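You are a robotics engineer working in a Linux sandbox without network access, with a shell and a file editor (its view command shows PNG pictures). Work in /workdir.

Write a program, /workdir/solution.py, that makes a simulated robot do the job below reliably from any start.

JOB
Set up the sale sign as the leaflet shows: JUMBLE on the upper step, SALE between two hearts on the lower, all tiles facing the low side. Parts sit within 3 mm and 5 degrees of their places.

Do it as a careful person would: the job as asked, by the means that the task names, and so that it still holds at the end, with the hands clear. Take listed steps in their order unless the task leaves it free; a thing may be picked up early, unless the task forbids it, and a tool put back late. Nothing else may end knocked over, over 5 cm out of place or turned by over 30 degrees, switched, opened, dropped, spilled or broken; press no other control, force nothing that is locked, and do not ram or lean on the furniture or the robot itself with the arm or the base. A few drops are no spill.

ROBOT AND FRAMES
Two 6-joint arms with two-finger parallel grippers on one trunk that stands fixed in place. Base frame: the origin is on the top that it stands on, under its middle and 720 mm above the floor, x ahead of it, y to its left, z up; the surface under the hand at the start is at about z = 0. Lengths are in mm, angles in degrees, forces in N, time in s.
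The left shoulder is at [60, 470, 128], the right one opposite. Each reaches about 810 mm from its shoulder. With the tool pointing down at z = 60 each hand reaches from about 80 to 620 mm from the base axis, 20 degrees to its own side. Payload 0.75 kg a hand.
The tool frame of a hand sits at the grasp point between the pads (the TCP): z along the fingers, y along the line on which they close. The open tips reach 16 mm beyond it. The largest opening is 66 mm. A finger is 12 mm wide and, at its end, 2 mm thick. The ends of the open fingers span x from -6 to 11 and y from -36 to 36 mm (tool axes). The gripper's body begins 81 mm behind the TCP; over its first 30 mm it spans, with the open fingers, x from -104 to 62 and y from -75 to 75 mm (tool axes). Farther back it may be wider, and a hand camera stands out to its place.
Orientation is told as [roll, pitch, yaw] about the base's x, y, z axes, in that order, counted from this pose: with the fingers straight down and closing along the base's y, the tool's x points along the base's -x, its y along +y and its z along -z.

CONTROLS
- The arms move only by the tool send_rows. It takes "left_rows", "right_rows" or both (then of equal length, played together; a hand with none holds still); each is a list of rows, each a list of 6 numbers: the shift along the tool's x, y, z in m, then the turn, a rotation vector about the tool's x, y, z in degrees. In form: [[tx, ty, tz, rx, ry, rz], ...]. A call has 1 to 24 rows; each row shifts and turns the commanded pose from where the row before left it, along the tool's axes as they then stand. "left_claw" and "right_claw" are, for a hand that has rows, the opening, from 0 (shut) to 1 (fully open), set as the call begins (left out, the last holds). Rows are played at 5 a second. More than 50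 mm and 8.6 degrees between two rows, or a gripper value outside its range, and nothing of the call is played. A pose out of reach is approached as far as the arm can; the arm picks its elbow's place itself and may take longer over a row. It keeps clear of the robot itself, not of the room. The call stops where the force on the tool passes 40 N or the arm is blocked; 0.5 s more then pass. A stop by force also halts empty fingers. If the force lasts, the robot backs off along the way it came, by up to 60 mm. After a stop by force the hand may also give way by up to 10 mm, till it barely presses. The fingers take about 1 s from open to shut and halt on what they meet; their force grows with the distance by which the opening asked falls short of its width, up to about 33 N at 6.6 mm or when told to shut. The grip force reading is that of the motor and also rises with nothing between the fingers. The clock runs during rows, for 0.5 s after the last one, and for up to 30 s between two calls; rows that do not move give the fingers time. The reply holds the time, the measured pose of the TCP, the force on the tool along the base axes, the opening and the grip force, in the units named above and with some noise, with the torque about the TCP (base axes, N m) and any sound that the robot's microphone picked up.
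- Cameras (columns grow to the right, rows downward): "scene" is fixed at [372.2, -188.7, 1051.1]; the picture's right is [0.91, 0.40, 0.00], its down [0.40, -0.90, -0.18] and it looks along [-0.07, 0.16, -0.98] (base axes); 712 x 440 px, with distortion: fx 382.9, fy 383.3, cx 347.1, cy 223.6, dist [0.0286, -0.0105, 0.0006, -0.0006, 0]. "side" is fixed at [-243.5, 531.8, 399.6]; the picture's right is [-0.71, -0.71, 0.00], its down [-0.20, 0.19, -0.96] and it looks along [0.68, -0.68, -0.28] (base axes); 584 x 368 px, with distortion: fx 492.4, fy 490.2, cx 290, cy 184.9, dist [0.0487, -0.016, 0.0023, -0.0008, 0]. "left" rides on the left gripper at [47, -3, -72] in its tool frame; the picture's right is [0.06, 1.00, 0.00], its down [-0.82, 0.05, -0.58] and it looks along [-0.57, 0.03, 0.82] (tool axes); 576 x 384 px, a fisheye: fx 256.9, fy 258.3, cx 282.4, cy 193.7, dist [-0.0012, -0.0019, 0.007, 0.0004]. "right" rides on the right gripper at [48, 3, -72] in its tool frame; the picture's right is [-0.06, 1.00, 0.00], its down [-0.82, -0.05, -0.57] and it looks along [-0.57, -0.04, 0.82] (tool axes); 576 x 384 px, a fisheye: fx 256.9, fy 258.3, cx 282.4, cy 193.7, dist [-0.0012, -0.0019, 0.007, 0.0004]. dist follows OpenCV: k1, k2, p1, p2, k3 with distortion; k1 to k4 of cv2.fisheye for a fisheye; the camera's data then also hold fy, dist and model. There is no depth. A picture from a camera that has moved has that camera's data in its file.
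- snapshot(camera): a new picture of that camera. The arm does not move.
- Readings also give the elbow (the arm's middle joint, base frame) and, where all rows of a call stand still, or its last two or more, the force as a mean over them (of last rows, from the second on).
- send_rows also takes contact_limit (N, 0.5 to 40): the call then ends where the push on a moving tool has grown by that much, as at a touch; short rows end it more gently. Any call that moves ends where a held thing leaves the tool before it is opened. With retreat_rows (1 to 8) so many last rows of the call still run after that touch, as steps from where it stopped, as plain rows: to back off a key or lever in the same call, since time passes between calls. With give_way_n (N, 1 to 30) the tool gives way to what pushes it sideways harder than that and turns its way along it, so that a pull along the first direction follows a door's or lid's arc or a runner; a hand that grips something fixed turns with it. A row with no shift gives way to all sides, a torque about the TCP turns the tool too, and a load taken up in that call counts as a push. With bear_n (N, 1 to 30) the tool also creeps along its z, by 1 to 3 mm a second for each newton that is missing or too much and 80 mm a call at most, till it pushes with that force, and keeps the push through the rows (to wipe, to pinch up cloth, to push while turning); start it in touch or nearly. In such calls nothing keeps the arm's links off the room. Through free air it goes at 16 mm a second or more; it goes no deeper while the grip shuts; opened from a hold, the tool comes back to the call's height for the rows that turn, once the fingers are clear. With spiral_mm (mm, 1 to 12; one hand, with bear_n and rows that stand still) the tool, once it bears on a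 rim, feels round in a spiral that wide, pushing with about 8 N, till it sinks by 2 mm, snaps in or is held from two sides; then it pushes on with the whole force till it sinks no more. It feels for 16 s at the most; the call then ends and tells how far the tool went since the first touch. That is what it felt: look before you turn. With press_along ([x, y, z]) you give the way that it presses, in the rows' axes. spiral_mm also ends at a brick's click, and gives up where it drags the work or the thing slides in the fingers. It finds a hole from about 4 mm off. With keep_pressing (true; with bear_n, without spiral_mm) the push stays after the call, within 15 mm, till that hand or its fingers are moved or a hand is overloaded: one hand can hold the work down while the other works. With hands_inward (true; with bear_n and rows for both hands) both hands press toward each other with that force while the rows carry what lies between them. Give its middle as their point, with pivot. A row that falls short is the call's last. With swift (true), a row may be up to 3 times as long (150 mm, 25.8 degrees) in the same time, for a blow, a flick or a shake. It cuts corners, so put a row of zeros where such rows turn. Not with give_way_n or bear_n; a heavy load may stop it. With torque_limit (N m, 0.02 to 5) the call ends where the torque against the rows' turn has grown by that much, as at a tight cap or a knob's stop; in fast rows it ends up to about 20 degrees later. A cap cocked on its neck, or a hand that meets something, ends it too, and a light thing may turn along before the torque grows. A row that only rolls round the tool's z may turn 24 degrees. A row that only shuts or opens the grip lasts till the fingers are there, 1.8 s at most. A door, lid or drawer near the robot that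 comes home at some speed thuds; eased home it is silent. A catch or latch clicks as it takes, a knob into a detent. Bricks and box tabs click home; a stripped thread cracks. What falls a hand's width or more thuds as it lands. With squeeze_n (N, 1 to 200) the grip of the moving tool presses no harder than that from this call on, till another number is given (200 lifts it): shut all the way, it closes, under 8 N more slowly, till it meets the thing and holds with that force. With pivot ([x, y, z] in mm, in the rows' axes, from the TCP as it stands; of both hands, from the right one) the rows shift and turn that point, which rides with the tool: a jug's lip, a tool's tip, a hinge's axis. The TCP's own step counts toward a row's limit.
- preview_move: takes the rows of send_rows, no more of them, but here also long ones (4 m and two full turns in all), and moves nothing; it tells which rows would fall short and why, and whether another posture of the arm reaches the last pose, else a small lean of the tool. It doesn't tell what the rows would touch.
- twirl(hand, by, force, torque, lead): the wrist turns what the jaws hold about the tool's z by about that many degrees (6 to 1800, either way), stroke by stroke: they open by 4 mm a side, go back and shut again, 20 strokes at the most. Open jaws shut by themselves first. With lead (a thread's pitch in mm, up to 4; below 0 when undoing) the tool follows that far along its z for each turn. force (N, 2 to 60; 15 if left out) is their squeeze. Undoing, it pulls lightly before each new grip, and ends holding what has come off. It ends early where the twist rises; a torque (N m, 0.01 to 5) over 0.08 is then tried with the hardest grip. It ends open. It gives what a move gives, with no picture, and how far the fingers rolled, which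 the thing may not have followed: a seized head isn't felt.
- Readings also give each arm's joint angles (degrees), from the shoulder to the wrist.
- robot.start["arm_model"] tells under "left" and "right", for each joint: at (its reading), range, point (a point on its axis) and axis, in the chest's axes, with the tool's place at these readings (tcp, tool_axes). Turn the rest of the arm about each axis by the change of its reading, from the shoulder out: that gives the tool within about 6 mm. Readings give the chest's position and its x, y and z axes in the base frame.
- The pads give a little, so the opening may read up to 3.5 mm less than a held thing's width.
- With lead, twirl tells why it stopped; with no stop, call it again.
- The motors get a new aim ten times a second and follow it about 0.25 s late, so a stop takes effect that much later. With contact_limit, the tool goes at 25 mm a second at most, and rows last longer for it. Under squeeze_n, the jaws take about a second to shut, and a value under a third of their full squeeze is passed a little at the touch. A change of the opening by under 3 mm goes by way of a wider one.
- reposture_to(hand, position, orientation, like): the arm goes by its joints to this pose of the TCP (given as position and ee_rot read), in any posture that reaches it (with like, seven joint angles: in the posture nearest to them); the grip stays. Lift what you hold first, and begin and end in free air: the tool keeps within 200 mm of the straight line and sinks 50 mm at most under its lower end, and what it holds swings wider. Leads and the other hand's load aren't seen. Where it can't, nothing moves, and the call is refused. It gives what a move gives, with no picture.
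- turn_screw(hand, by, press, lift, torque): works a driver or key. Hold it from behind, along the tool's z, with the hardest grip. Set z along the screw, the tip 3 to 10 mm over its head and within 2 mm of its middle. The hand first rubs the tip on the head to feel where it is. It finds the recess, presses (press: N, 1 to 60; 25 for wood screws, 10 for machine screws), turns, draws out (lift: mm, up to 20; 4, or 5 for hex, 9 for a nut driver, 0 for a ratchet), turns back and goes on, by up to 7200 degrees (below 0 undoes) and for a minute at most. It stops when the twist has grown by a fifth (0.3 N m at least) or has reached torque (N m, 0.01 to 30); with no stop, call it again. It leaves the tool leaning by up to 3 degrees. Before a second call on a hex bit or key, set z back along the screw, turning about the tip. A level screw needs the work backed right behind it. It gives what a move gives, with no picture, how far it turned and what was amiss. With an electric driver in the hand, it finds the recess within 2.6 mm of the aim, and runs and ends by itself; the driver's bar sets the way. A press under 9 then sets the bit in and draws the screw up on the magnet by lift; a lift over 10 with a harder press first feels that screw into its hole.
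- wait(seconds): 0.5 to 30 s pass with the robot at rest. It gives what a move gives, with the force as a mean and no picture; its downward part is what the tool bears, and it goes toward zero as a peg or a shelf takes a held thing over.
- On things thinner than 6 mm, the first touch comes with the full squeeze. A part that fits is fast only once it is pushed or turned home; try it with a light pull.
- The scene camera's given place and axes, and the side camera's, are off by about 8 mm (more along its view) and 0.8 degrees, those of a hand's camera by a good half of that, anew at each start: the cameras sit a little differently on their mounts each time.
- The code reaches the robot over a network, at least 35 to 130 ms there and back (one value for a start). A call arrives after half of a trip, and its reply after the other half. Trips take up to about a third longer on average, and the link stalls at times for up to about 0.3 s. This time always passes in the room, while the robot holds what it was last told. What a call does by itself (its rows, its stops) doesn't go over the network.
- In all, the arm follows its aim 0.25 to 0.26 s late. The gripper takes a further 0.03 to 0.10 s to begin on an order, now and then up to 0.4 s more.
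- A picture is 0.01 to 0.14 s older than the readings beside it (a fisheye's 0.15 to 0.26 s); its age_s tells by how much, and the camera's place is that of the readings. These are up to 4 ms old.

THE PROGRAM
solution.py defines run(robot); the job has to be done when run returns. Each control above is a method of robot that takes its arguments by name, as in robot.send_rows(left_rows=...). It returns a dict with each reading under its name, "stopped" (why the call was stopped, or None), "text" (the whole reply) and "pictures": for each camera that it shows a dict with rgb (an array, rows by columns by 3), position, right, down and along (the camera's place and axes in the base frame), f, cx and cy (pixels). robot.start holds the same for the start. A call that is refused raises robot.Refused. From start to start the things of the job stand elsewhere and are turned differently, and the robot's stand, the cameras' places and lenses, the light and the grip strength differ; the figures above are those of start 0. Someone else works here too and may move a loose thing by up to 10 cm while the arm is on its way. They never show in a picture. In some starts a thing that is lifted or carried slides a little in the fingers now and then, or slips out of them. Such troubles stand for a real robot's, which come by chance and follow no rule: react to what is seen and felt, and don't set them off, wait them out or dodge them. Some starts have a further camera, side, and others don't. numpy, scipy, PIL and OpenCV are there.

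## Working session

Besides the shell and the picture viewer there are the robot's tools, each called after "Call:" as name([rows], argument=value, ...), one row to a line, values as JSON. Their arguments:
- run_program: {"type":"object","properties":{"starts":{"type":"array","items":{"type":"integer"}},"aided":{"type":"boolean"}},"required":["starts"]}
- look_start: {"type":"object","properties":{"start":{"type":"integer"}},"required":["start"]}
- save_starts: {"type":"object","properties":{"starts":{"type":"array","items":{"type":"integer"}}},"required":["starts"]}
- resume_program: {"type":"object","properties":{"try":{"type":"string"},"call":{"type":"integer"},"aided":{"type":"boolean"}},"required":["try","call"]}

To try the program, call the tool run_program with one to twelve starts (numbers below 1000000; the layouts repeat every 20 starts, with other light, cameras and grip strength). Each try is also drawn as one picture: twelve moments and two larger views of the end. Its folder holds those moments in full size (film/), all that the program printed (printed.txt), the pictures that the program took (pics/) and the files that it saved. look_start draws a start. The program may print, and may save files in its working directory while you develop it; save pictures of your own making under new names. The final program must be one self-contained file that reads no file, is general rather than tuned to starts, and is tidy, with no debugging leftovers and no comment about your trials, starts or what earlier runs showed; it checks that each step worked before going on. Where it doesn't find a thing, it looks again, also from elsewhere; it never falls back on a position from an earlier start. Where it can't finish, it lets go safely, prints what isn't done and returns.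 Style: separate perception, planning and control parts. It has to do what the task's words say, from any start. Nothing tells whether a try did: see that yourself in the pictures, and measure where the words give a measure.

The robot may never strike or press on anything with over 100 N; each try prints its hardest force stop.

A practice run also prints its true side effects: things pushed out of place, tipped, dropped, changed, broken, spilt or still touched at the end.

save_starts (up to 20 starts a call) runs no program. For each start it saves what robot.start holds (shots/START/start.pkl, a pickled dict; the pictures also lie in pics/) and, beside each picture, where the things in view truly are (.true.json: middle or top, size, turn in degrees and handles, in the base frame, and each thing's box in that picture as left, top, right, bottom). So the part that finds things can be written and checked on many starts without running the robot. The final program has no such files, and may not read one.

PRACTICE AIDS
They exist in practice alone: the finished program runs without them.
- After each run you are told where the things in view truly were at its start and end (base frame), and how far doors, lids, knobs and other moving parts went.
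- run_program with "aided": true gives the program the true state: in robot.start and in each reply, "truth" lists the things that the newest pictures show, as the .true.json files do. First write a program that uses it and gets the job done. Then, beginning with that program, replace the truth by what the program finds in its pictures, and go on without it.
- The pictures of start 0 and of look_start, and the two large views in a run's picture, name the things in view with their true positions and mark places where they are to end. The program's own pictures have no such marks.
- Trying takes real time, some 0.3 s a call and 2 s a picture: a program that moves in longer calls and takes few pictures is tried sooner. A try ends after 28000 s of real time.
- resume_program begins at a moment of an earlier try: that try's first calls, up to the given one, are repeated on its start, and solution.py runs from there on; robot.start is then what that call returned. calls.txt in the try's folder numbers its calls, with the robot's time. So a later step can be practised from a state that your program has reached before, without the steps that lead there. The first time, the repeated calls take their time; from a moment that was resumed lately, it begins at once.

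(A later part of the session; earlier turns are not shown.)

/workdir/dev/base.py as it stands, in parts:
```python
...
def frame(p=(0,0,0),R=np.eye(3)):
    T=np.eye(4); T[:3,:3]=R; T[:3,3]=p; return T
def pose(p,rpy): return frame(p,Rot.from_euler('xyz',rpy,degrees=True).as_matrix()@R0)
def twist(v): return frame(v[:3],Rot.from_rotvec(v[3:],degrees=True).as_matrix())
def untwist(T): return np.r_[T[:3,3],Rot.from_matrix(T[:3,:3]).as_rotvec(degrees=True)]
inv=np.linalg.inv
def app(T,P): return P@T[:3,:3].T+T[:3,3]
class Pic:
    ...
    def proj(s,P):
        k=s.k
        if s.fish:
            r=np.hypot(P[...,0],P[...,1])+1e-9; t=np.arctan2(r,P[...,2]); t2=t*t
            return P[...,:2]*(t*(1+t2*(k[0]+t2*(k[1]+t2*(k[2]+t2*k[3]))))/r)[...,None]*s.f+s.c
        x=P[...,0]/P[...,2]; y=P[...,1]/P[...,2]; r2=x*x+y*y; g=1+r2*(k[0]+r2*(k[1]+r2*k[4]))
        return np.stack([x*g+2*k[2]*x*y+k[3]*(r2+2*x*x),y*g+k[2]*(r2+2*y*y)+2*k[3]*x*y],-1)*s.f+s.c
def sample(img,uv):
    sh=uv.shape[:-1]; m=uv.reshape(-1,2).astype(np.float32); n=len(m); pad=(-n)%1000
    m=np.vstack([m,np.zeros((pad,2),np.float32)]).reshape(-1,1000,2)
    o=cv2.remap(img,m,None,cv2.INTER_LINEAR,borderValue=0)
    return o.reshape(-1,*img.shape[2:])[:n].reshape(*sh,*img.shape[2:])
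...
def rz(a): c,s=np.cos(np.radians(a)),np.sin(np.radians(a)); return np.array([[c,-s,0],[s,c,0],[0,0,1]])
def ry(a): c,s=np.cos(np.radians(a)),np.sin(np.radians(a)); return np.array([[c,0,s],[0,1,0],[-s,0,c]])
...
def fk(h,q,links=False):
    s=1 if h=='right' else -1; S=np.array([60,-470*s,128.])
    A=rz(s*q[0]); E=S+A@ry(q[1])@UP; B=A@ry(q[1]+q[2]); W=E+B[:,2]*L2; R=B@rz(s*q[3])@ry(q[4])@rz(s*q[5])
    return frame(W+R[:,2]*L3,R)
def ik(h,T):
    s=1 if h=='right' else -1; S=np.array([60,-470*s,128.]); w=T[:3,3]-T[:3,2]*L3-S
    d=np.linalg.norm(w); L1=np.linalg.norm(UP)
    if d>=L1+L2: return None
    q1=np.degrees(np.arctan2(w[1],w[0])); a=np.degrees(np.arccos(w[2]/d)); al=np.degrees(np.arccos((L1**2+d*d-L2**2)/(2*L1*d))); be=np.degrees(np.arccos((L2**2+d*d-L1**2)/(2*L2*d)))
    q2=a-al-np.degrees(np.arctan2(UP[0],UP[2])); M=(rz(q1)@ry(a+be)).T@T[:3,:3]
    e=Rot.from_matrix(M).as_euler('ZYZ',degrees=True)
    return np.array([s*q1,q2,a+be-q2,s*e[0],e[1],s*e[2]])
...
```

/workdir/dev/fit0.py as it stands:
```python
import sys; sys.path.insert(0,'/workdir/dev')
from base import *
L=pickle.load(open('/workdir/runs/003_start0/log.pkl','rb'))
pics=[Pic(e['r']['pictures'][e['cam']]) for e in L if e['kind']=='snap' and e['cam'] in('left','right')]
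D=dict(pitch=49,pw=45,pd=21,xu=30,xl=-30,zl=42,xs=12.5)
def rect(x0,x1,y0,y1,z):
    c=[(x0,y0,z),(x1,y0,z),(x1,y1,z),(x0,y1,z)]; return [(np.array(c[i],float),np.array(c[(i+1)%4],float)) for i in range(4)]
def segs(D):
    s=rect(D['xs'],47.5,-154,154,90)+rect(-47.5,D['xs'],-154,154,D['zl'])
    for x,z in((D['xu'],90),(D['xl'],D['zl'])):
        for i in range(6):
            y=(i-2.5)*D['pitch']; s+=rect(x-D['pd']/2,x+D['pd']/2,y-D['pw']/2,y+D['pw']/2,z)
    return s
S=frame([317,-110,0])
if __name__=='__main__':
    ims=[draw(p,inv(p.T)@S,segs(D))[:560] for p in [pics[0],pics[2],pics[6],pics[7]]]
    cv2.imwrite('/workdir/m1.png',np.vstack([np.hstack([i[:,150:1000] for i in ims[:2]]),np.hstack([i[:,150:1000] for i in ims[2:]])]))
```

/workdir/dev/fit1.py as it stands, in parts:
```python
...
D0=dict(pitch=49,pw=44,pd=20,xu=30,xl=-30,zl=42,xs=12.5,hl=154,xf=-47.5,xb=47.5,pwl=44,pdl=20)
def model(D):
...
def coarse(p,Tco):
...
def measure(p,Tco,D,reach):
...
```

```bash
cd /workdir; cat > dev/cal1.py <<'EOF'
import sys; sys.path.insert(0,'/workdir/dev')
from base import *
import fit1
from fit1 import *
from scipy.optimize import least_squares
fit1.D0.update({'pitch': 48, 'pw': 42.8, 'pd': 19.9, 'xu': 27.1, 'xl': -28.4, 'zl': 38.7, 'xs': 7.4, 'hl': 154.0, 'xf': -46.8, 'xb': 46.8, 'pwl': 42.9, 'pdl': 18.8})
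out=[]
for s in(4,7,6):
    L=pickle.load(open(f'/workdir/runs/004_start{s}/log.pkl','rb')); st=[t for t in L[0]['r']['truth'] if 'stand' in t['name']][0]['centre']; S=frame([st[0],st[1],0])
    prev={}; last={}
    for k,e in enumerate(L):
        if e['kind']=='move': prev[e['hand']]=last.get(e['hand']); last[e['hand']]=e
        if e['kind']=='snap' and e['cam']!='scene':
            h=e['cam']; p=Pic(e['r']['pictures'][h]); T=coarse(p,inv(p.T)@S)
            for reach in(4,2,2):
                ok,q,n=measure(p,T,D0,reach); P=model(D0)[0]
                if ok.sum()<20: break
                r=least_squares(lambda x:((p.proj(app(twist(x)@T,P[ok]))-q[ok])*n[ok]).sum(1),np.zeros(6),loss='cauchy',f_scale=.5); T=twist(r.x)@T
            good=int((abs(r.fun)<.6).sum()); W=S@inv(T)
            out.append(dict(s=s,h=h,k=k,T=T,W=W,read=p.T,good=good,n=int(ok.sum()),cmd=last[h]['cmd'],r=last[h]['r'],pcmd=prev[h]['cmd'] if prev[h] else None))
            print(s,h[0],k,good,ok.sum(),np.round(W[:3,3]-p.T[:3,3],1),np.round(Rot.from_matrix(W[:3,:3]@p.T[:3,:3].T).as_rotvec(degrees=True),1)) if s==7 else 0
pickle.dump(out,open('/workdir/dev/cal1.pkl','wb'))
EOF
time python3 dev/cal1.py
python3 -c "
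import cv2,numpy as np,pickle
ims=[]
for s in (4,7,6):
    L=pickle.load(open(f'runs/004_start{s}/log.pkl','rb'))
    for h in ('right','left'):
        P=[e['r']['pictures'][h]['rgb'][...,::-1] for e in L if e['kind']=='snap' and e['cam']==h]
        ims.append([P[0],P[2]] if h=='left' else [P[1]])
rows=[np.hstack(ims[2*i]+ims[2*i+1]) for i in range(3)]
cv2.imwrite('m1.png',np.vstack(rows))
"
```

```text
7 r 5 195 206 [-2.6  6.5 -0. ] [-6.3 -2.8  3.4]
7 r 7 204 207 [-2.5  3.8 -1.2] [-6.3 -3.3  4.1]
7 r 9 294 330 [-2.5  6.3  5.8] [-5.6 -1.7  3.5]
7 r 11 294 16 [18.  11.3 -4.6] [  9.6 -13.2  -5.3]
7 r 13 294 15 [-10.3 -13.3 -15. ] [11.6  5.4  2.7]
7 r 15 93 98 [-3.   6.6  3.1] [-6.6 -1.5  3.9]
7 r 17 329 342 [-6.5  9.6 -8.8] [-5.1 -4.9  3.3]
7 r 19 290 299 [-7.7  9.2 -9.4] [-4.8 -5.5  3.5]
7 r 21 141 150 [-5.7  6.4 -5.9] [-5.2 -4.8  4.4]
7 r 23 208 217 [-6.9 10.7 -2.9] [-4.4 -5.1  2.7]
7 r 26 211 217 [-6.6 10.5 -2.8] [-4.3 -5.1  2.7]
7 r 28 252 285 [-5.3  8.2 -5.1] [-4.5 -5.9  3.4]
7 r 30 309 325 [-4.5  8.1 -5.1] [-3.8 -6.2  2.9]
7 r 32 236 244 [-6.   8.5 -6.3] [-3.6 -6.   3.3]
7 r 34 324 350 [-8.1  9.4 -5.3] [-4.5 -5.5  2.2]
7 r 37 330 347 [-7.8  9.4 -5.2] [-4.5 -5.4  2.2]
7 r 39 135 143 [-5.3  7.3 -4.9] [-5.7 -4.4  3.7]
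7 r 41 248 256 [-4.4  8.8  2.1] [-4.  -5.3  3.2]
7 r 43 229 234 [-1.2  6.4 -2.6] [-4.5 -5.7  4.4]
7 r 45 275 288 [-6.3  7.1 -9.8] [-5.5 -5.   3.9]
7 r 48 258 269 [-6.6  7.8 -9.6] [-5.5 -5.1  3.9]
7 r 50 270 277 [-1.9  6.3 -3.5] [-4.2 -6.1  4.4]
7 r 52 186 198 [-5.3  9.3 -4.4] [-3.9 -6.6  2.5]
7 r 54 345 348 [-8.7 10.8 -6.8] [-3.4 -5.9  1.6]
7 r 56 212 232 [-6.4  8.2 -7.1] [-4.7 -5.2  3.5]
7 r 59 228 249 [-6.2  7.9 -6.7] [-4.6 -5.1  3.4]
7 r 61 263 275 [-7.8  8.3 -7.8] [-5.  -5.7  3.9]
7 r 63 236 247 [-4.4  7.6 -6. ] [-4.6 -5.7  3.8]
7 r 65 150 167 [-6.7  8.  -8. ] [-5.5 -4.9  5.2]
7 r 67 331 341 [-6.8  9.8 -7.3] [-4.6 -5.4  2.2]
7 r 70 327 337 [-7.  10.1 -7.3] [-4.5 -5.4  2.2]
7 l 73 368 371 [-8.4  3.9 -3.9] [-2.1 -1.5 -3.8]
7 l 75 279 291 [-8.5  3.2 -4.7] [-2.2 -1.1 -3.3]
7 l 77 338 368 [-3.4 -2.7 -4.2] [-2.4 -2.  -3.6]
7 l 79 17 21 [  3.7 -16.8 -36.6] [-23.7   1.9 -11. ]
7 l 81 17 4 [-0.6 12.4  1.3] [ -3.6  -6.2 -18.8]
7 l 83 197 215 [-13.6  -0.7  -0.9] [-2.8 -2.  -3. ]
7 l 85 234 254 [-2.  -3.  -4.9] [-1.7 -2.  -3.2]
7 l 87 265 294 [-2.5 -3.  -6.9] [-2.3 -1.6 -3.4]
7 l 89 279 279 [-3.6 -1.8 -4.6] [-2.1 -2.3 -3.2]
7 l 92 283 284 [-3.6 -2.2 -4.5] [-2.  -2.3 -3.2]
7 l 94 140 152 [-15.5  -2.9  -4.1] [-2.1 -0.7 -3.8]
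7 l 96 129 140 [-10.1   2.4  -3.6] [-2.3 -2.  -3.2]
7 l 98 269 277 [-13.4   1.1  -2.1] [-3.2 -2.3 -2.6]
7 l 100 320 342 [-2.9 -3.5 -4.8] [-2.  -2.4 -2.8]
7 l 103 314 332 [-2.7 -3.7 -4.6] [-1.9 -2.4 -2.8]
7 l 105 149 168 [-12.7   3.1  -4.4] [-2.3 -0.4 -4. ]
7 l 107 355 374 [-4.3 -4.1 -6.6] [-1.9 -1.2 -3.7]
7 l 109 314 325 [-3.5 -5.4 -6.3] [-2.9 -2.5 -2.4]
7 l 111 367 374 [-4.8 -1.5 -7. ] [-2.6 -1.7 -3.3]
7 l 114 356 365 [-4.6 -2.  -6.9] [-2.6 -1.6 -3.3]
real	0m42.397s
user	0m41.538s
sys	0m1.044s
```

View /workdir/m1.png

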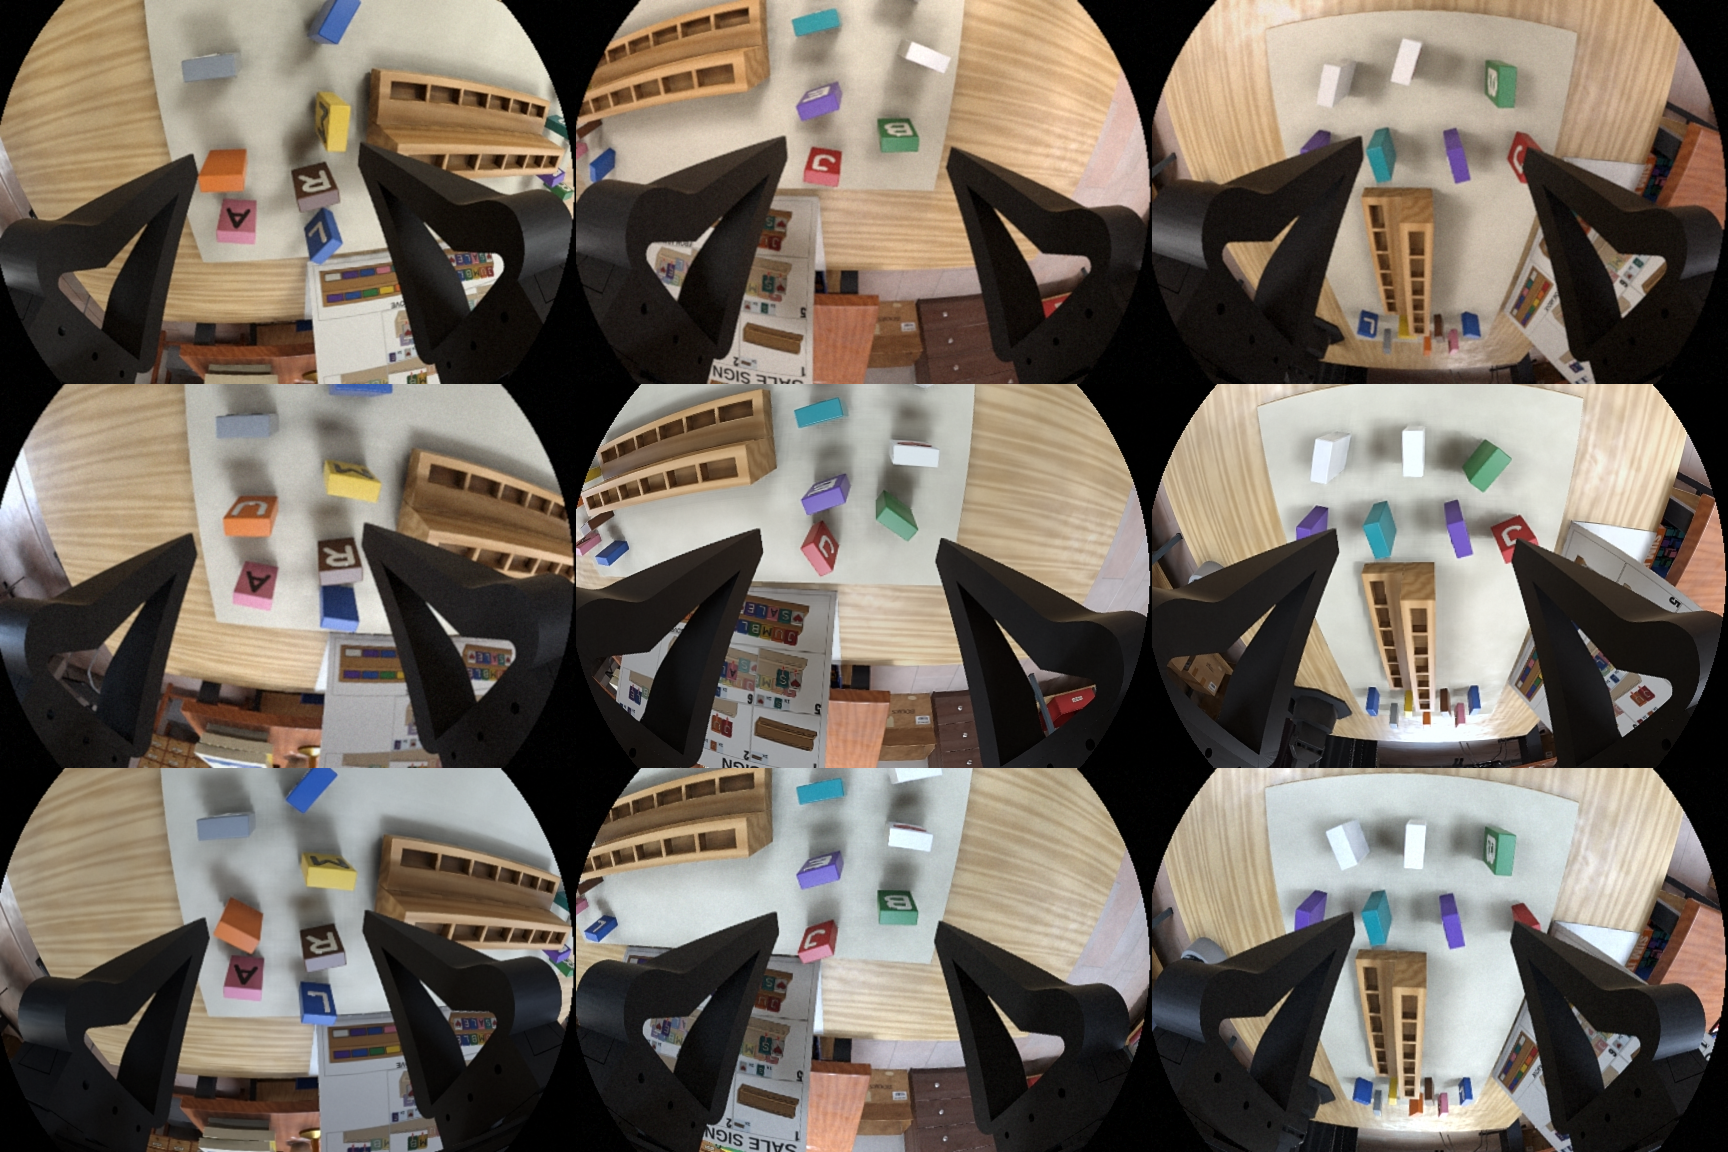

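```bash
cd /workdir; cat > dev/cal2.py <<'EOF'
import sys; sys.path.insert(0,'/workdir/dev')
from base import *
from scipy.optimize import least_squares
np.set_printoptions(linewidth=200,suppress=True)
D=pickle.load(open('/workdir/dev/cal1.pkl','rb'))
def torques(h,q):
    T=fk(h,q); s=1 if h=='right' else -1
    a2=np.sin(np.radians(q[1]+11.3)); a3=np.sin(np.radians(q[1]+q[2]))
    A=rz(s*q[0]); B=A@ry(q[1]+q[2]); lev=np.cross(T[:3,2],[0,0,-1.])
    return a2,a3,lev@A[:,1],lev@B[:,2]*s,lev@(B@rz(s*q[3]))[:,1]
for s in(4,7,6):
  for h in('right','left'):
    E=[d for d in D if d['s']==s and d['h']==h and d['good']>90 and d['n']>90 and d['good']>.8*d['n']]
    M=np.mean([untwist(inv(pose(d['r'][h+'_position'],d['r'][h+'_ee_rot']))@d['read']) for d in E],0); M=twist(M)
    Q=[ik(h,d['read']@inv(M)) for d in E]
    def res(x,mode,pr=True):
        o=[]
        for d,q in zip(E,Q):
            dq=x[:6].copy(); a2,a3,t2,t4,t5=torques(h,q)
            if mode>=1: dq+=[0,x[12]*a2+x[13]*(a3-1)+x[14]*t2,x[15]*(a3-1)+x[16]*t2,x[17]*t4,x[18]*t5,0]
            T=fk(h,q+dq)@M@twist(x[6:12])
            if mode>=2: T=twist(x[19:25])@T
            if mode>=3: T=fk(h,q+dq+x[25:31]*np.tanh((d['cmd']-q)*5))@M@twist(x[6:12])
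            e=untwist(inv(T)@d['W']); o.append(e*[1,1,1,3,3,3])
        return np.r_[np.concatenate(o),x*.05] if pr else np.array(o)/[1,1,1,3,3,3]
    print(s,h,len(E),np.round(untwist(M),1))
    for mode in(0,1,2,3):
        r=least_squares(res,np.zeros(31),args=(mode,),loss='soft_l1',f_scale=.7); x=r.x
        print('  ',mode,np.round(1.48*np.median(abs(res(x,mode,False)),0),2),'|',np.round(x[:6],1),np.round(x[6:12],1),np.round(x[12:19],1) if mode else '',np.round(x[19:25],1) if mode==2 else np.round(x[25:],2) if mode==3 else '')
EOF
time python3 dev/cal2.py
```

```text
4 right 29 [ 46.9   3.  -71.3 -26.8 -28.5  90.2]
   0 [0.81 0.84 0.6  0.11 0.19 0.1 ] | [-0.6 -1.2  1.   1.9 -0.1 -0.7] [ 0.5 -1.  -0.7  0.   1.2 -0.5]  
   1 [0.81 0.76 0.35 0.11 0.25 0.09] | [-0.6 -1.5  0.9  1.9 -0.  -0.7] [ 0.5 -1.3 -0.5  0.1  1.2 -0.5] [ 0.5 -6.8  0.   4.9 -0.2  0.4  0.5] 
   2 [0.28 0.65 0.28 0.1  0.07 0.05] | [-0.7 -0.1 -0.3  2.4  0.6 -0.7] [ 0.7 -0.6 -1.3  0.1  1.3 -0.6] [-0.1  1.6 -0.2 -2.3  0.1  0.2  0.2] [ 0.5 -3.1 -4.5 -0.1 -0.8 -0. ]
   3 [0.79 0.73 0.56 0.12 0.27 0.11] | [-0.6 -1.5  0.9  1.9 -0.  -0.7] [ 0.5 -1.3 -0.4  0.1  1.2 -0.5] [ 0.5 -7.1 -0.   4.8 -0.1  0.4  0.5] [-0.07  0.01  0.03 -0.01 -0.02 -0.03]
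4 left 18 [ 48.3  -2.7 -71.8 -28.1 -26.4  83.6]
   0 [0.6  0.51 0.7  0.11 0.21 0.19] | [ 1.3 -0.7  0.8 -2.8 -1.3  0.7] [-2.8  1.2 -1.7 -0.1 -0.9  1.3]  
   1 [0.47 0.67 0.71 0.1  0.23 0.19] | [ 1.3 -1.   0.  -2.8 -0.7  0.7] [-2.8  0.   0.1 -0.1 -0.9  1.3] [ 0.8  7.3 -1.4 -2.9  2.7  0.6 -1.4] 
   2 [0.53 0.33 0.4  0.1  0.16 0.14] | [ 0.7  0.  -0.2 -1.7 -0.9  0.1] [-2.3  2.5 -2.9 -0.1 -1.1  1.5] [ 0.   3.2 -0.3  0.1  0.6  0.  -0.5] [-0.1 -0.8 -6.2  0.5 -0.9  0.4]
   3 [0.64 0.47 0.49 0.1  0.22 0.15] | [ 1.3 -1.3  0.  -2.8 -0.7  0.7] [-2.8  0.  -0.1 -0.1 -0.9  1.3] [ 1.1  4.  -1.2 -3.3  2.9  0.2 -2.2] [ 0.01 -0.07 -0.08 -0.1  -0.14  0.02]
7 right 29 [ 47.3   2.2 -71.3 -26.8 -28.5  90.2]
   0 [1.03 1.31 1.7  0.24 0.28 0.19] | [ 3.   0.4 -0.4 -6.8 -0.2  0.5] [ 2.  -0.4  0.6 -0.5  0.6 -0.9]  
   1 [1.14 1.23 1.34 0.21 0.24 0.14] | [ 3.  -0.  -0.7 -6.8  0.2  0.6] [ 2.1 -1.3  2.8 -0.4  0.6 -0.9] [ 0.6 -3.   0.1  3.   1.3 -0.2 -0.5] 
   2 [0.46 0.41 0.21 0.08 0.11 0.04] | [ 1.7  0.2 -0.5 -5.7  0.4 -0.4] [ 1.1 -0.7  1.6 -0.5  0.7 -1.1] [-0.1 -0.2 -0.4  1.2  0.7  0.2 -0.3] [-0.6  4.  -9.4 -0.6 -1.   0.1]
   3 [1.13 1.01 1.5  0.18 0.29 0.15] | [ 3.  -0.  -0.5 -7.   0.   0.6] [ 2.1 -0.6  2.  -0.5  0.6 -0.9] [ 0.6 -2.8  0.5  3.7  0.7 -0.6 -0.2] [ 0.08 -0.02  0.02 -0.28  0.02  0.08]
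7 left 18 [ 47.1  -2.  -71.7 -28.1 -26.4  83.6]
   0 [1.41 1.   1.95 0.17 0.17 0.17] | [ 0.8 -2.5  3.6  0.7 -3.7 -2.6] [ 3.  -2.6  7.7 -0.   0.2  0.4]  
   1 [1.26 0.85 1.09 0.18 0.32 0.21] | [ 0.8 -3.7  3.1  0.6 -3.5 -2.7] [ 3.2 -3.6  8.6  0.2  0.2  0.2] [  1.8   9.7  -0.5 -24.6   2.1   0.7  -1.6] 
   2 [0.33 0.35 0.35 0.05 0.07 0.08] | [ 0.5  0.4 -0.4  1.8 -2.  -3.4] [ 3.4 -2.   5.5  0.1 -0.1  0.7] [ 0.1 -0.1 -0.1  0.4  0.5  0.2 -0.6] [-0.   0.5 -4.3 -0.  -1.2  1.1]
   3 [1.13 0.88 0.95 0.23 0.3  0.21] | [ 0.8 -3.7  3.   0.6 -3.3 -2.7] [ 3.1 -3.7  8.8  0.1  0.2  0.2] [  1.8   7.7  -0.6 -21.4   2.2   0.4  -1.7] [ 0.01 -0.01  0.05 -0.08  0.15  0.01]
6 right 29 [ 47.    3.2 -71.3 -26.9 -28.5  90.1]
   0 [1.45 0.94 1.03 0.12 0.34 0.19] | [ 1.  -1.3  1.4 -0.9 -1.4 -1.5] [-1.9 -0.6 -5.8 -0.5  0.3  0.4]  
   1 [1.53 1.1  0.69 0.24 0.26 0.15] | [ 1.  -1.9  0.9 -0.9 -0.9 -1.4] [-1.7 -2.  -3.9 -0.5  0.3  0.3] [ 1.3  6.4 -0.2 -1.8  0.8  0.6 -0.1] 
   2 [0.45 0.32 0.22 0.07 0.1  0.06] | [ 0.7  0.3 -0.7 -0.2 -0.6 -2. ] [-1.9  0.7 -7.  -0.5  0.6 -0.1] [-0.3 -3.7 -0.4  2.1  0.6 -0.2 -0.3] [ 0.1 -1.4 -6.5 -0.3 -0.8 -0.7]
   3 [1.4  0.85 0.5  0.23 0.24 0.18] | [ 1.  -1.9  0.9 -1.  -0.9 -1.4] [-1.8 -2.  -4.  -0.5  0.3  0.3] [ 1.4  6.7 -0.2 -2.2  0.8  0.7 -0.1] [-0.03 -0.02 -0.07  0.    0.    0.05]
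6 left 18 [ 48.2  -3.1 -71.8 -28.1 -26.4  83.6]
   0 [1.63 0.77 1.19 0.1  0.19 0.12] | [ 1.5 -1.1  1.6 -2.2 -2.3  0.8] [ 0.3 -1.3 -4.2 -0.3  0.4 -1. ]  
   1 [1.3  0.61 1.45 0.16 0.27 0.14] | [ 1.5 -1.8  1.5 -2.1 -2.3  0.8] [ 0.3 -1.5 -4.  -0.3  0.4 -1. ] [  1.    6.7   0.2 -15.2   0.2   1.   -0.3] 
   2 [0.25 0.24 0.15 0.07 0.07 0.07] | [ 0.8  0.6 -0.4 -0.9 -1.3  0.2] [ 0.5 -0.9 -5.2 -0.4  0.1 -0.7] [ 0.   2.3 -0.1 -0.5  0.1  0.  -0.1] [-0.   0.1 -4.6  0.1 -1.2  0.4]
   3 [1.07 0.56 1.21 0.16 0.3  0.12] | [ 1.5 -1.8  1.6 -2.1 -2.4  0.8] [ 0.3 -1.2 -4.3 -0.3  0.4 -1. ] [  1.    6.3   0.3 -14.3   0.    0.8  -0.4] [ 0.05 -0.   -0.03 -0.01 -0.09 -0.11]
real	0m43.039s
user	0m43.169s
sys	0m0.048s
```

```bash
cd /workdir; cat > dev/cal3.py <<'EOF'
import sys; sys.path.insert(0,'/workdir/dev')
from base import *
import fit1
from fit1 import *
np.set_printoptions(linewidth=200,suppress=True)
D={'pitch': 48, 'pw': 42.8, 'pd': 19.9, 'xu': 27.5, 'xl': -27.5, 'zl': 40, 'xs': 7.5, 'hl': 154.0, 'xf': -47, 'xb': 47, 'pwl': 42.9, 'pdl': 18.8}
A=[d for d in pickle.load(open('/workdir/dev/cal1.pkl','rb')) if d['good']>90 and d['n']>90 and d['good']>.8*d['n']]
Ls={s:pickle.load(open(f'/workdir/runs/004_start{s}/log.pkl','rb')) for s in(4,7,6)}
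for d in A: d['p']=Pic(Ls[d['s']][d['k']]['r']['pictures'][d['h']])
free=['pw','pd','pwl','pdl','xs','hl','xf','xb']+sys.argv[1:]
for it in range(3):
    H=0;g=0; store=[]; allr=[]
    P0,_,_,K=model(D); dP=[model({**D,k:D[k]+.1})[0] for k in free]
    for d in A:
        p=d['p'];T=d['T']; ok,q,n=measure(p,T,D,2)
        f=lambda T,P:((p.proj(app(T,P[ok]))-q[ok])*n[ok]).sum(1)
        r=f(T,P0); Jp=np.array([(f(twist(e*.01)@T,P0)-r)/.01 for e in np.eye(6)]).T
        Jd=np.array([(f(T,P)-r)/.1 for P in dP]+[1.*(K[ok]==0)*(d['s']==s) for s in(4,7,6)]).T
        w=1/(1+((r-np.median(r))/.4)**2); Hpp=Jp.T@(Jp*w[:,None]); Hpd=Jp.T@(Jd*w[:,None]); X=np.linalg.solve(Hpp,np.c_[Hpd,Jp.T@(w*r)])
        H=H+Jd.T@(Jd*w[:,None])-Hpd.T@X[:,:-1]; g=g+Jd.T@(w*r)-Hpd.T@X[:,-1]; store.append(X); allr.append(r)
    x=-np.linalg.solve(H,g)
    for k,v in zip(free,x): D[k]+=v
    for d,X in zip(A,store): d['T']=twist(-X[:,-1]-X[:,:-1]@x)@d['T']
    print({k:round(float(v),2) for k,v in D.items()},np.round(x[-3:],2),np.median(abs(np.concatenate(allr))))
for d in A: d['W']=frame([367,-110,0])@inv(d['T']); del d['p']
pickle.dump(A,open('/workdir/dev/cal3.pkl','wb'))
EOF
python3 dev/cal3.py zl xl; python3 dev/cal3.py; sed -i 's/cal1.pkl/cal3.pkl/; s/for mode in(0,1,2,3)/for mode in(0,1,2)/' dev/cal2.py; python3 dev/cal2.py
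```

```text
{'pitch': 48.0, 'pw': 43.16, 'pd': 20.26, 'xu': 27.5, 'xl': -28.4, 'zl': 39.81, 'xs': 7.82, 'hl': 153.95, 'xf': -47.29, 'xb': 47.03, 'pwl': 43.32, 'pdl': 19.47} [-0.22 -0.27 -0.2 ] 0.2761120516806745
{'pitch': 48.0, 'pw': 43.27, 'pd': 20.38, 'xu': 27.5, 'xl': -28.62, 'zl': 39.73, 'xs': 7.93, 'hl': 153.95, 'xf': -47.34, 'xb': 47.1, 'pwl': 43.43, 'pdl': 19.5} [-0.27 -0.29 -0.24] 0.2205990944057707
{'pitch': 48.0, 'pw': 43.33, 'pd': 20.43, 'xu': 27.5, 'xl': -28.69, 'zl': 39.66, 'xs': 7.98, 'hl': 153.97, 'xf': -47.34, 'xb': 47.16, 'pwl': 43.46, 'pdl': 19.45} [-0.28 -0.3  -0.26] 0.25106638460419994
{'pitch': 48.0, 'pw': 43.09, 'pd': 20.23, 'xu': 27.5, 'xl': -27.5, 'zl': 40.0, 'xs': 7.82, 'hl': 153.78, 'xf': -46.54, 'xb': 47.18, 'pwl': 43.28, 'pdl': 19.34} [-0.2  -0.23 -0.17] 0.2761120516806745
{'pitch': 48.0, 'pw': 43.2, 'pd': 20.32, 'xu': 27.5, 'xl': -27.5, 'zl': 40.0, 'xs': 7.95, 'hl': 153.7, 'xf': -46.36, 'xb': 47.29, 'pwl': 43.45, 'pdl': 19.53} [-0.25 -0.25 -0.2 ] 0.2326703565195265
{'pitch': 48.0, 'pw': 43.25, 'pd': 20.35, 'xu': 27.5, 'xl': -27.5, 'zl': 40.0, 'xs': 8.02, 'hl': 153.67, 'xf': -46.26, 'xb': 47.37, 'pwl': 43.52, 'pdl': 19.55} [-0.26 -0.26 -0.21] 0.24346054019406072
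4 right 29 [ 46.9   3.  -71.3 -26.8 -28.5  90.2]
   0 [0.76 1.23 0.68 0.16 0.16 0.14] | [-0.6 -1.2  0.9  1.9 -0.1 -0.8] [ 0.2 -1.6 -0.4 -0.1  1.2 -0.4]  
   1 [0.72 1.26 0.67 0.18 0.16 0.15] | [-0.6 -1.2  0.8  1.9 -0.  -0.8] [ 0.2 -1.9 -0.1 -0.1  1.2 -0.4] [ 0.  -2.7 -0.1  2.2  0.1  0.3  0.2] 
   2 [0.49 0.57 0.44 0.15 0.09 0.1 ] | [-1.   0.   0.   2.5  0.7 -0.6] [ 0.6 -0.4 -2.4 -0.1  1.2 -0.4] [-0.1 -0.4  0.2 -0.6 -0.4  0.1  0.4] [ 0.6 -2.6 -5.   0.3 -1.2  0.5]
4 left 18 [ 48.3  -2.7 -71.8 -28.1 -26.4  83.6]
   0 [0.79 0.58 0.72 0.17 0.17 0.16] | [ 1.3 -0.7  0.8 -2.7 -1.4  0.6] [-2.6  0.7 -1.  -0.2 -1.   1.2]  
   1 [0.57 0.48 0.38 0.19 0.16 0.13] | [ 1.3 -0.6 -0.1 -2.7 -0.8  0.6] [-2.5 -0.8  1.2 -0.2 -1.   1.2] [ 0.3 10.7 -1.9 -8.3  3.2  1.  -1.3] 
   2 [0.49 0.14 0.56 0.08 0.17 0.09] | [ 0.4  0.1 -0.2 -1.8 -0.3  0.2] [-2.2  1.5 -1.7 -0.2 -1.   1.3] [-0.2  5.9 -1.3 -7.4  2.1  0.4 -0.8] [-0.2 -2.5 -7.8 -0.1 -1.1 -0.3]
7 right 29 [ 47.3   2.2 -71.3 -26.8 -28.5  90.2]
   0 [1.38 1.28 1.79 0.17 0.53 0.15] | [ 3.   0.4 -0.3 -6.7 -0.2  0.6] [ 2.1 -0.7  0.6 -0.6  0.6 -1. ]  
   1 [1.23 1.23 1.46 0.17 0.44 0.17] | [ 3.   0.1 -0.8 -6.7  0.3  0.6] [ 2.2 -1.8  3.2 -0.6  0.6 -1. ] [ 0.5 -5.5 -0.5  6.2  2.3 -0.2 -1.5] 
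   2 [0.52 0.25 0.38 0.13 0.12 0.1 ] | [ 1.4  0.4 -0.2 -5.6  0.6 -0.2] [ 1.3 -1.1  2.2 -0.6  0.7 -1.1] [ 0.  -0.8 -0.6  1.8  1.1  0.4 -0.7] [-0.5  4.5 -8.3 -0.2 -1.6  0.7]
7 left 18 [ 47.1  -2.  -71.7 -28.1 -26.4  83.6]
   0 [0.91 1.22 1.92 0.24 0.23 0.22] | [ 0.7 -2.5  3.6  0.8 -4.  -2.8] [ 3.3 -2.7  7.9  0.   0.1  0.3]  
   1 [0.85 1.18 0.88 0.17 0.35 0.14] | [ 0.7 -3.1  3.   0.8 -3.6 -2.8] [ 3.4 -3.8  9.6  0.1  0.1  0.2] [  1.1  10.2  -1.  -27.9   2.5   0.6  -1.3] 
   2 [0.37 0.68 0.36 0.13 0.1  0.11] | [ 0.2  1.1 -0.4  1.8 -1.8 -3.4] [ 3.6 -1.   4.9  0.1 -0.   0.5] [-0.4  1.2 -0.1 -5.3  0.3  0.2 -0.1] [-0.1 -1.4 -5.3 -0.6 -1.6  0.7]
6 right 29 [ 47.    3.2 -71.3 -26.9 -28.5  90.1]
   0 [1.54 1.48 0.86 0.22 0.4  0.22] | [ 1.  -1.2  1.2 -1.  -1.3 -1.5] [-1.9 -1.2 -5.4 -0.7  0.3  0.4]  
   1 [1.17 1.57 0.58 0.35 0.4  0.18] | [ 1.1 -1.6  0.9 -1.  -0.9 -1.4] [-1.8 -2.4 -3.8 -0.6  0.4  0.4] [ 0.9  5.5 -0.1 -2.2  0.5  0.3  0. ] 
   2 [0.55 0.47 0.44 0.14 0.15 0.07] | [ 0.4  0.9 -0.6 -0.1 -0.5 -1.9] [-1.9  1.  -7.8 -0.6  0.6  0. ] [-0.5 -2.8 -0.1 -0.5 -0.2 -0.3  0.1] [ 0.1 -0.4 -6.   0.2 -1.4 -0.3]
6 left 18 [ 48.2  -3.1 -71.8 -28.1 -26.4  83.6]
   0 [1.67 0.99 1.25 0.17 0.3  0.12] | [ 1.4 -1.2  1.7 -2.  -2.5  0.6] [ 0.5 -2.  -3.1 -0.4  0.3 -1.1]  
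   1 [1.53 0.65 1.03 0.16 0.33 0.13] | [ 1.4 -1.4  1.4 -1.9 -2.4  0.6] [ 0.6 -2.2 -2.7 -0.4  0.4 -1.1] [  0.4   7.1  -0.4 -18.4   1.1   1.1  -0.4] 
   2 [0.36 0.29 0.22 0.1  0.11 0.12] | [ 0.5  1.2 -0.6 -1.  -0.9  0.2] [ 0.8  0.7 -7.  -0.4  0.1 -1. ] [-0.3 -2.1  0.   2.3 -0.3 -0.2  0.1] [-0.1 -1.9 -6.8 -0.6 -1.6  0. ]
```

```bash
cd /workdir; cat > dev/fr1.py <<'EOF'
import sys; sys.path.insert(0,'/workdir/dev')
from base import *
np.set_printoptions(linewidth=200,suppress=True,precision=2)
for s in(4,7,6):
    L=pickle.load(open(f'/workdir/runs/004_start{s}/log.pkl','rb'))
    for h in('right','left'):
        M=[e for e in L if e['kind']=='move' and e['hand']==h]
        q=np.array([np.delete(e['r'][h+'_joint angles'],2) for e in M]); c=np.array([e['cmd'] for e in M])
        e=(q-c)[1:]; d=(c[1:]-q[:-1]); print(s,h)
        for nm,m in(('up',d>1),('down',d<-1)):
            print('   ',nm.ljust(5),np.array([np.median(e[m[:,j],j]) for j in range(6)]),np.array([np.std(e[m[:,j],j]) for j in range(6)]))
L=pickle.load(open(f'/workdir/runs/003_start0/log.pkl','rb'))
for e in L[:44]:
    if e['kind']=='move':
        c=ik('right',e['cmd']); r=e['r']; q=ik('right',pose(r['right_position'],r['right_ee_rot'])); print(c[[0,1,2,4]],(q-c)[[0,1,2,4]])
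EOF
python3 dev/fr1.py
```

```text
4 right
    up    [-0.07 -0.42 -0.59 -0.07 -0.08 -0.46] [0.22 0.22 0.33 0.19 0.22 0.27]
    down  [0.1  1.26 0.13 0.25 0.12 0.2 ] [0.27 0.34 0.41 0.22 0.23 0.29]
4 left
    up    [-0.14 -0.51 -0.5  -0.31  0.12 -0.27] [0.08 0.32 0.34 0.07 0.29 0.08]
    down  [ 0.04  1.68 -0.23  0.04  0.67  0.21] [0.12 0.48 0.53 0.14 0.35 0.16]
7 right
    up    [-0.18 -0.47 -0.68  0.   -0.01 -0.46] [0.19 0.19 0.26 0.27 0.27 0.24]
    down  [ 0.06  1.3   0.17  0.22  0.34 -0.04] [0.14 0.45 0.27 0.32 0.19 0.27]
7 left
    up    [-0.22 -0.11 -0.77 -0.1   0.13 -0.29] [0.12 0.46 0.34 0.11 0.41 0.23]
    down  [ 0.13  1.54 -0.34  0.07  0.57  0.27] [0.1  0.47 0.73 0.2  0.26 0.15]
6 right
    up    [-0.13 -0.61 -0.39 -0.02 -0.2  -0.4 ] [0.15 0.19 0.24 0.32 0.19 0.24]
    down  [0.07 1.23 0.27 0.05 0.18 0.21] [0.26 0.4  0.33 0.28 0.19 0.22]
6 left
    up    [-0.16 -0.47 -0.26 -0.25 -0.05 -0.33] [0.08 0.25 0.23 0.15 0.35 0.18]
    down  [0.1  1.56 0.27 0.01 0.33 0.07] [0.17 0.38 0.43 0.21 0.16 0.16]
[54.94 11.95 70.48 97.57] [-0.16  1.29 -0.41  0.36]
[54.94 11.95 70.48 97.57] [-0.09  1.22 -0.21  0.24]
[54.94 11.95 70.48 97.57] [-0.07  1.17 -0.15  0.22]
[54.83 12.07 70.3  97.62] [0.05 1.04 0.02 0.19]
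[54.72 12.2  70.13 97.68] [0.14 0.87 0.21 0.08]
[54.61 12.32 69.95 97.73] [0.25 0.74 0.32 0.1 ]
[54.49 12.45 69.77 97.78] [0.24 0.62 0.47 0.01]
[54.38 12.58 69.59 97.83] [ 0.27  0.43  0.59 -0.14]
[54.27 12.7  69.41 97.88] [ 0.29  0.26  0.4  -0.14]
[54.38 12.58 69.59 97.83] [ 0.16  0.41  0.13 -0.02]
[54.49 12.45 69.77 97.78] [ 0.05  0.54 -0.07  0.05]
[54.61 12.32 69.95 97.73] [-0.06  0.67 -0.27  0.13]
[54.72 12.2  70.13 97.68] [-0.16  0.78 -0.43  0.17]
[54.83 12.07 70.3  97.62] [-0.08  0.93 -0.62  0.21]
[54.94 11.95 70.48 97.57] [-0.04  1.03 -0.39  0.25]
[55.05 11.83 70.65 97.52] [-0.09  1.11 -0.48  0.26]
[55.17 11.7  70.82 97.47] [-0.14  1.18 -0.57  0.27]
[55.24 11.88 70.57 97.55] [-0.2   1.   -0.25  0.19]
[55.32 12.06 70.32 97.62] [-0.14  0.78  0.08  0.08]
[55.4  12.24 70.07 97.69] [-0.17  0.6   0.31  0.03]
[55.48 12.41 69.82 97.76] [-0.2   0.4   0.55 -0.07]
[55.55 12.59 69.57 97.84] [-0.26  0.24  0.49 -0.06]
[55.63 12.77 69.31 97.91] [-0.21  0.07  0.55 -0.18]
[55.55 12.59 69.57 97.84] [-0.11  0.3   0.15 -0.01]
[55.48 12.41 69.82 97.76] [ 0.01  0.46 -0.09  0.02]
[55.4  12.24 70.07 97.69] [ 0.09  0.64 -0.34  0.09]
[55.32 12.06 70.32 97.62] [ 0.13  0.83 -0.61  0.23]
[55.24 11.88 70.57 97.55] [ 0.2   0.99 -0.83  0.29]
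[55.17 11.7  70.82 97.47] [ 0.21  1.06 -0.6   0.21]
[55.09 11.53 71.07 97.4 ] [ 0.11  1.21 -0.42  0.3 ]
[55.01 11.35 71.32 97.33] [ 0.12  1.2  -0.29  0.26]
[55.01 11.38 71.08 97.54] [ 0.1   1.14 -0.03  0.06]
[55.01 11.41 70.85 97.74] [ 0.1   1.11  0.15 -0.11]
[55.01 11.44 70.62 97.95] [ 0.17  1.03  0.35 -0.13]
[55.01 11.47 70.38 98.15] [ 0.14  0.93  0.62 -0.39]
[55.01 11.5  70.14 98.36] [ 0.1   0.96  0.34 -0.21]
[55.01 11.53 69.91 98.56] [ 0.14  0.89  0.54 -0.41]
[55.01 11.5  70.14 98.36] [ 0.13  0.94  0.31 -0.22]
[55.01 11.47 70.38 98.15] [ 0.1   0.91  0.09 -0.06]
[55.01 11.44 70.62 97.95] [ 0.1   0.95 -0.19  0.18]
[55.01 11.41 70.85 97.74] [ 0.14  0.99 -0.36  0.26]
[55.01 11.38 71.08 97.54] [ 0.11  0.95 -0.48  0.34]
[55.01 11.35 71.32 97.33] [ 0.11  0.99 -0.57  0.39]
[55.01 11.32 71.55 97.13] [ 0.08  1.01 -0.59  0.38]
```

```bash
cd /workdir; for s in 4 7 6; do stat -c '%y %n' runs/004_start$s/solution.py runs/004_start$s/log.pkl runs/004_start$s/film.png; done; head -5 runs/004_start4/calls.txt | cut -c1-300
python3 -c "
import sys; sys.path.insert(0,'dev')
from base import *
ims=[]
for n in ['057_right','060_right','062_right']:
    a=cv2.imread(f'runs/003_start0/pics/{n}.png'); g=(255*(a/255.)**.55).astype(np.uint8); ims.append(cv2.resize(g[120:300,130:430],None,fx=3,fy=3,interpolation=cv2.INTER_CUBIC))
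a=cv2.imread('runs/004_start7/pics/000_side.png')[20:170,230:480]; ims.append(cv2.resize((255*(a/255.)**.6).astype(np.uint8),(900,540),interpolation=cv2.INTER_CUBIC))
cv2.imwrite('m1.png',np.vstack([np.hstack(ims[:2]),np.hstack(ims[2:])]))
"
```

```text
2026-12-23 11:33:01.710325346 +0000 runs/004_start4/solution.py
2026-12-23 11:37:47.660886848 +0000 runs/004_start4/log.pkl
1970-01-01 00:00:00.000000000 +0000 runs/004_start4/film.png
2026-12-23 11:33:02.264332363 +0000 runs/004_start7/solution.py
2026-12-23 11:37:35.320886397 +0000 runs/004_start7/log.pkl
1970-01-01 00:00:00.000000000 +0000 runs/004_start7/film.png
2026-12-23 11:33:02.863036637 +0000 runs/004_start6/solution.py
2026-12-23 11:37:39.056886534 +0000 runs/004_start6/log.pkl
1970-01-01 00:00:00.000000000 +0000 runs/004_start6/film.png
1 2.4 s send_rows
2 6.5 s send_rows
3 6.6 s snapshot
4 8.8 s send_rows
5 8.9 s snapshot
```

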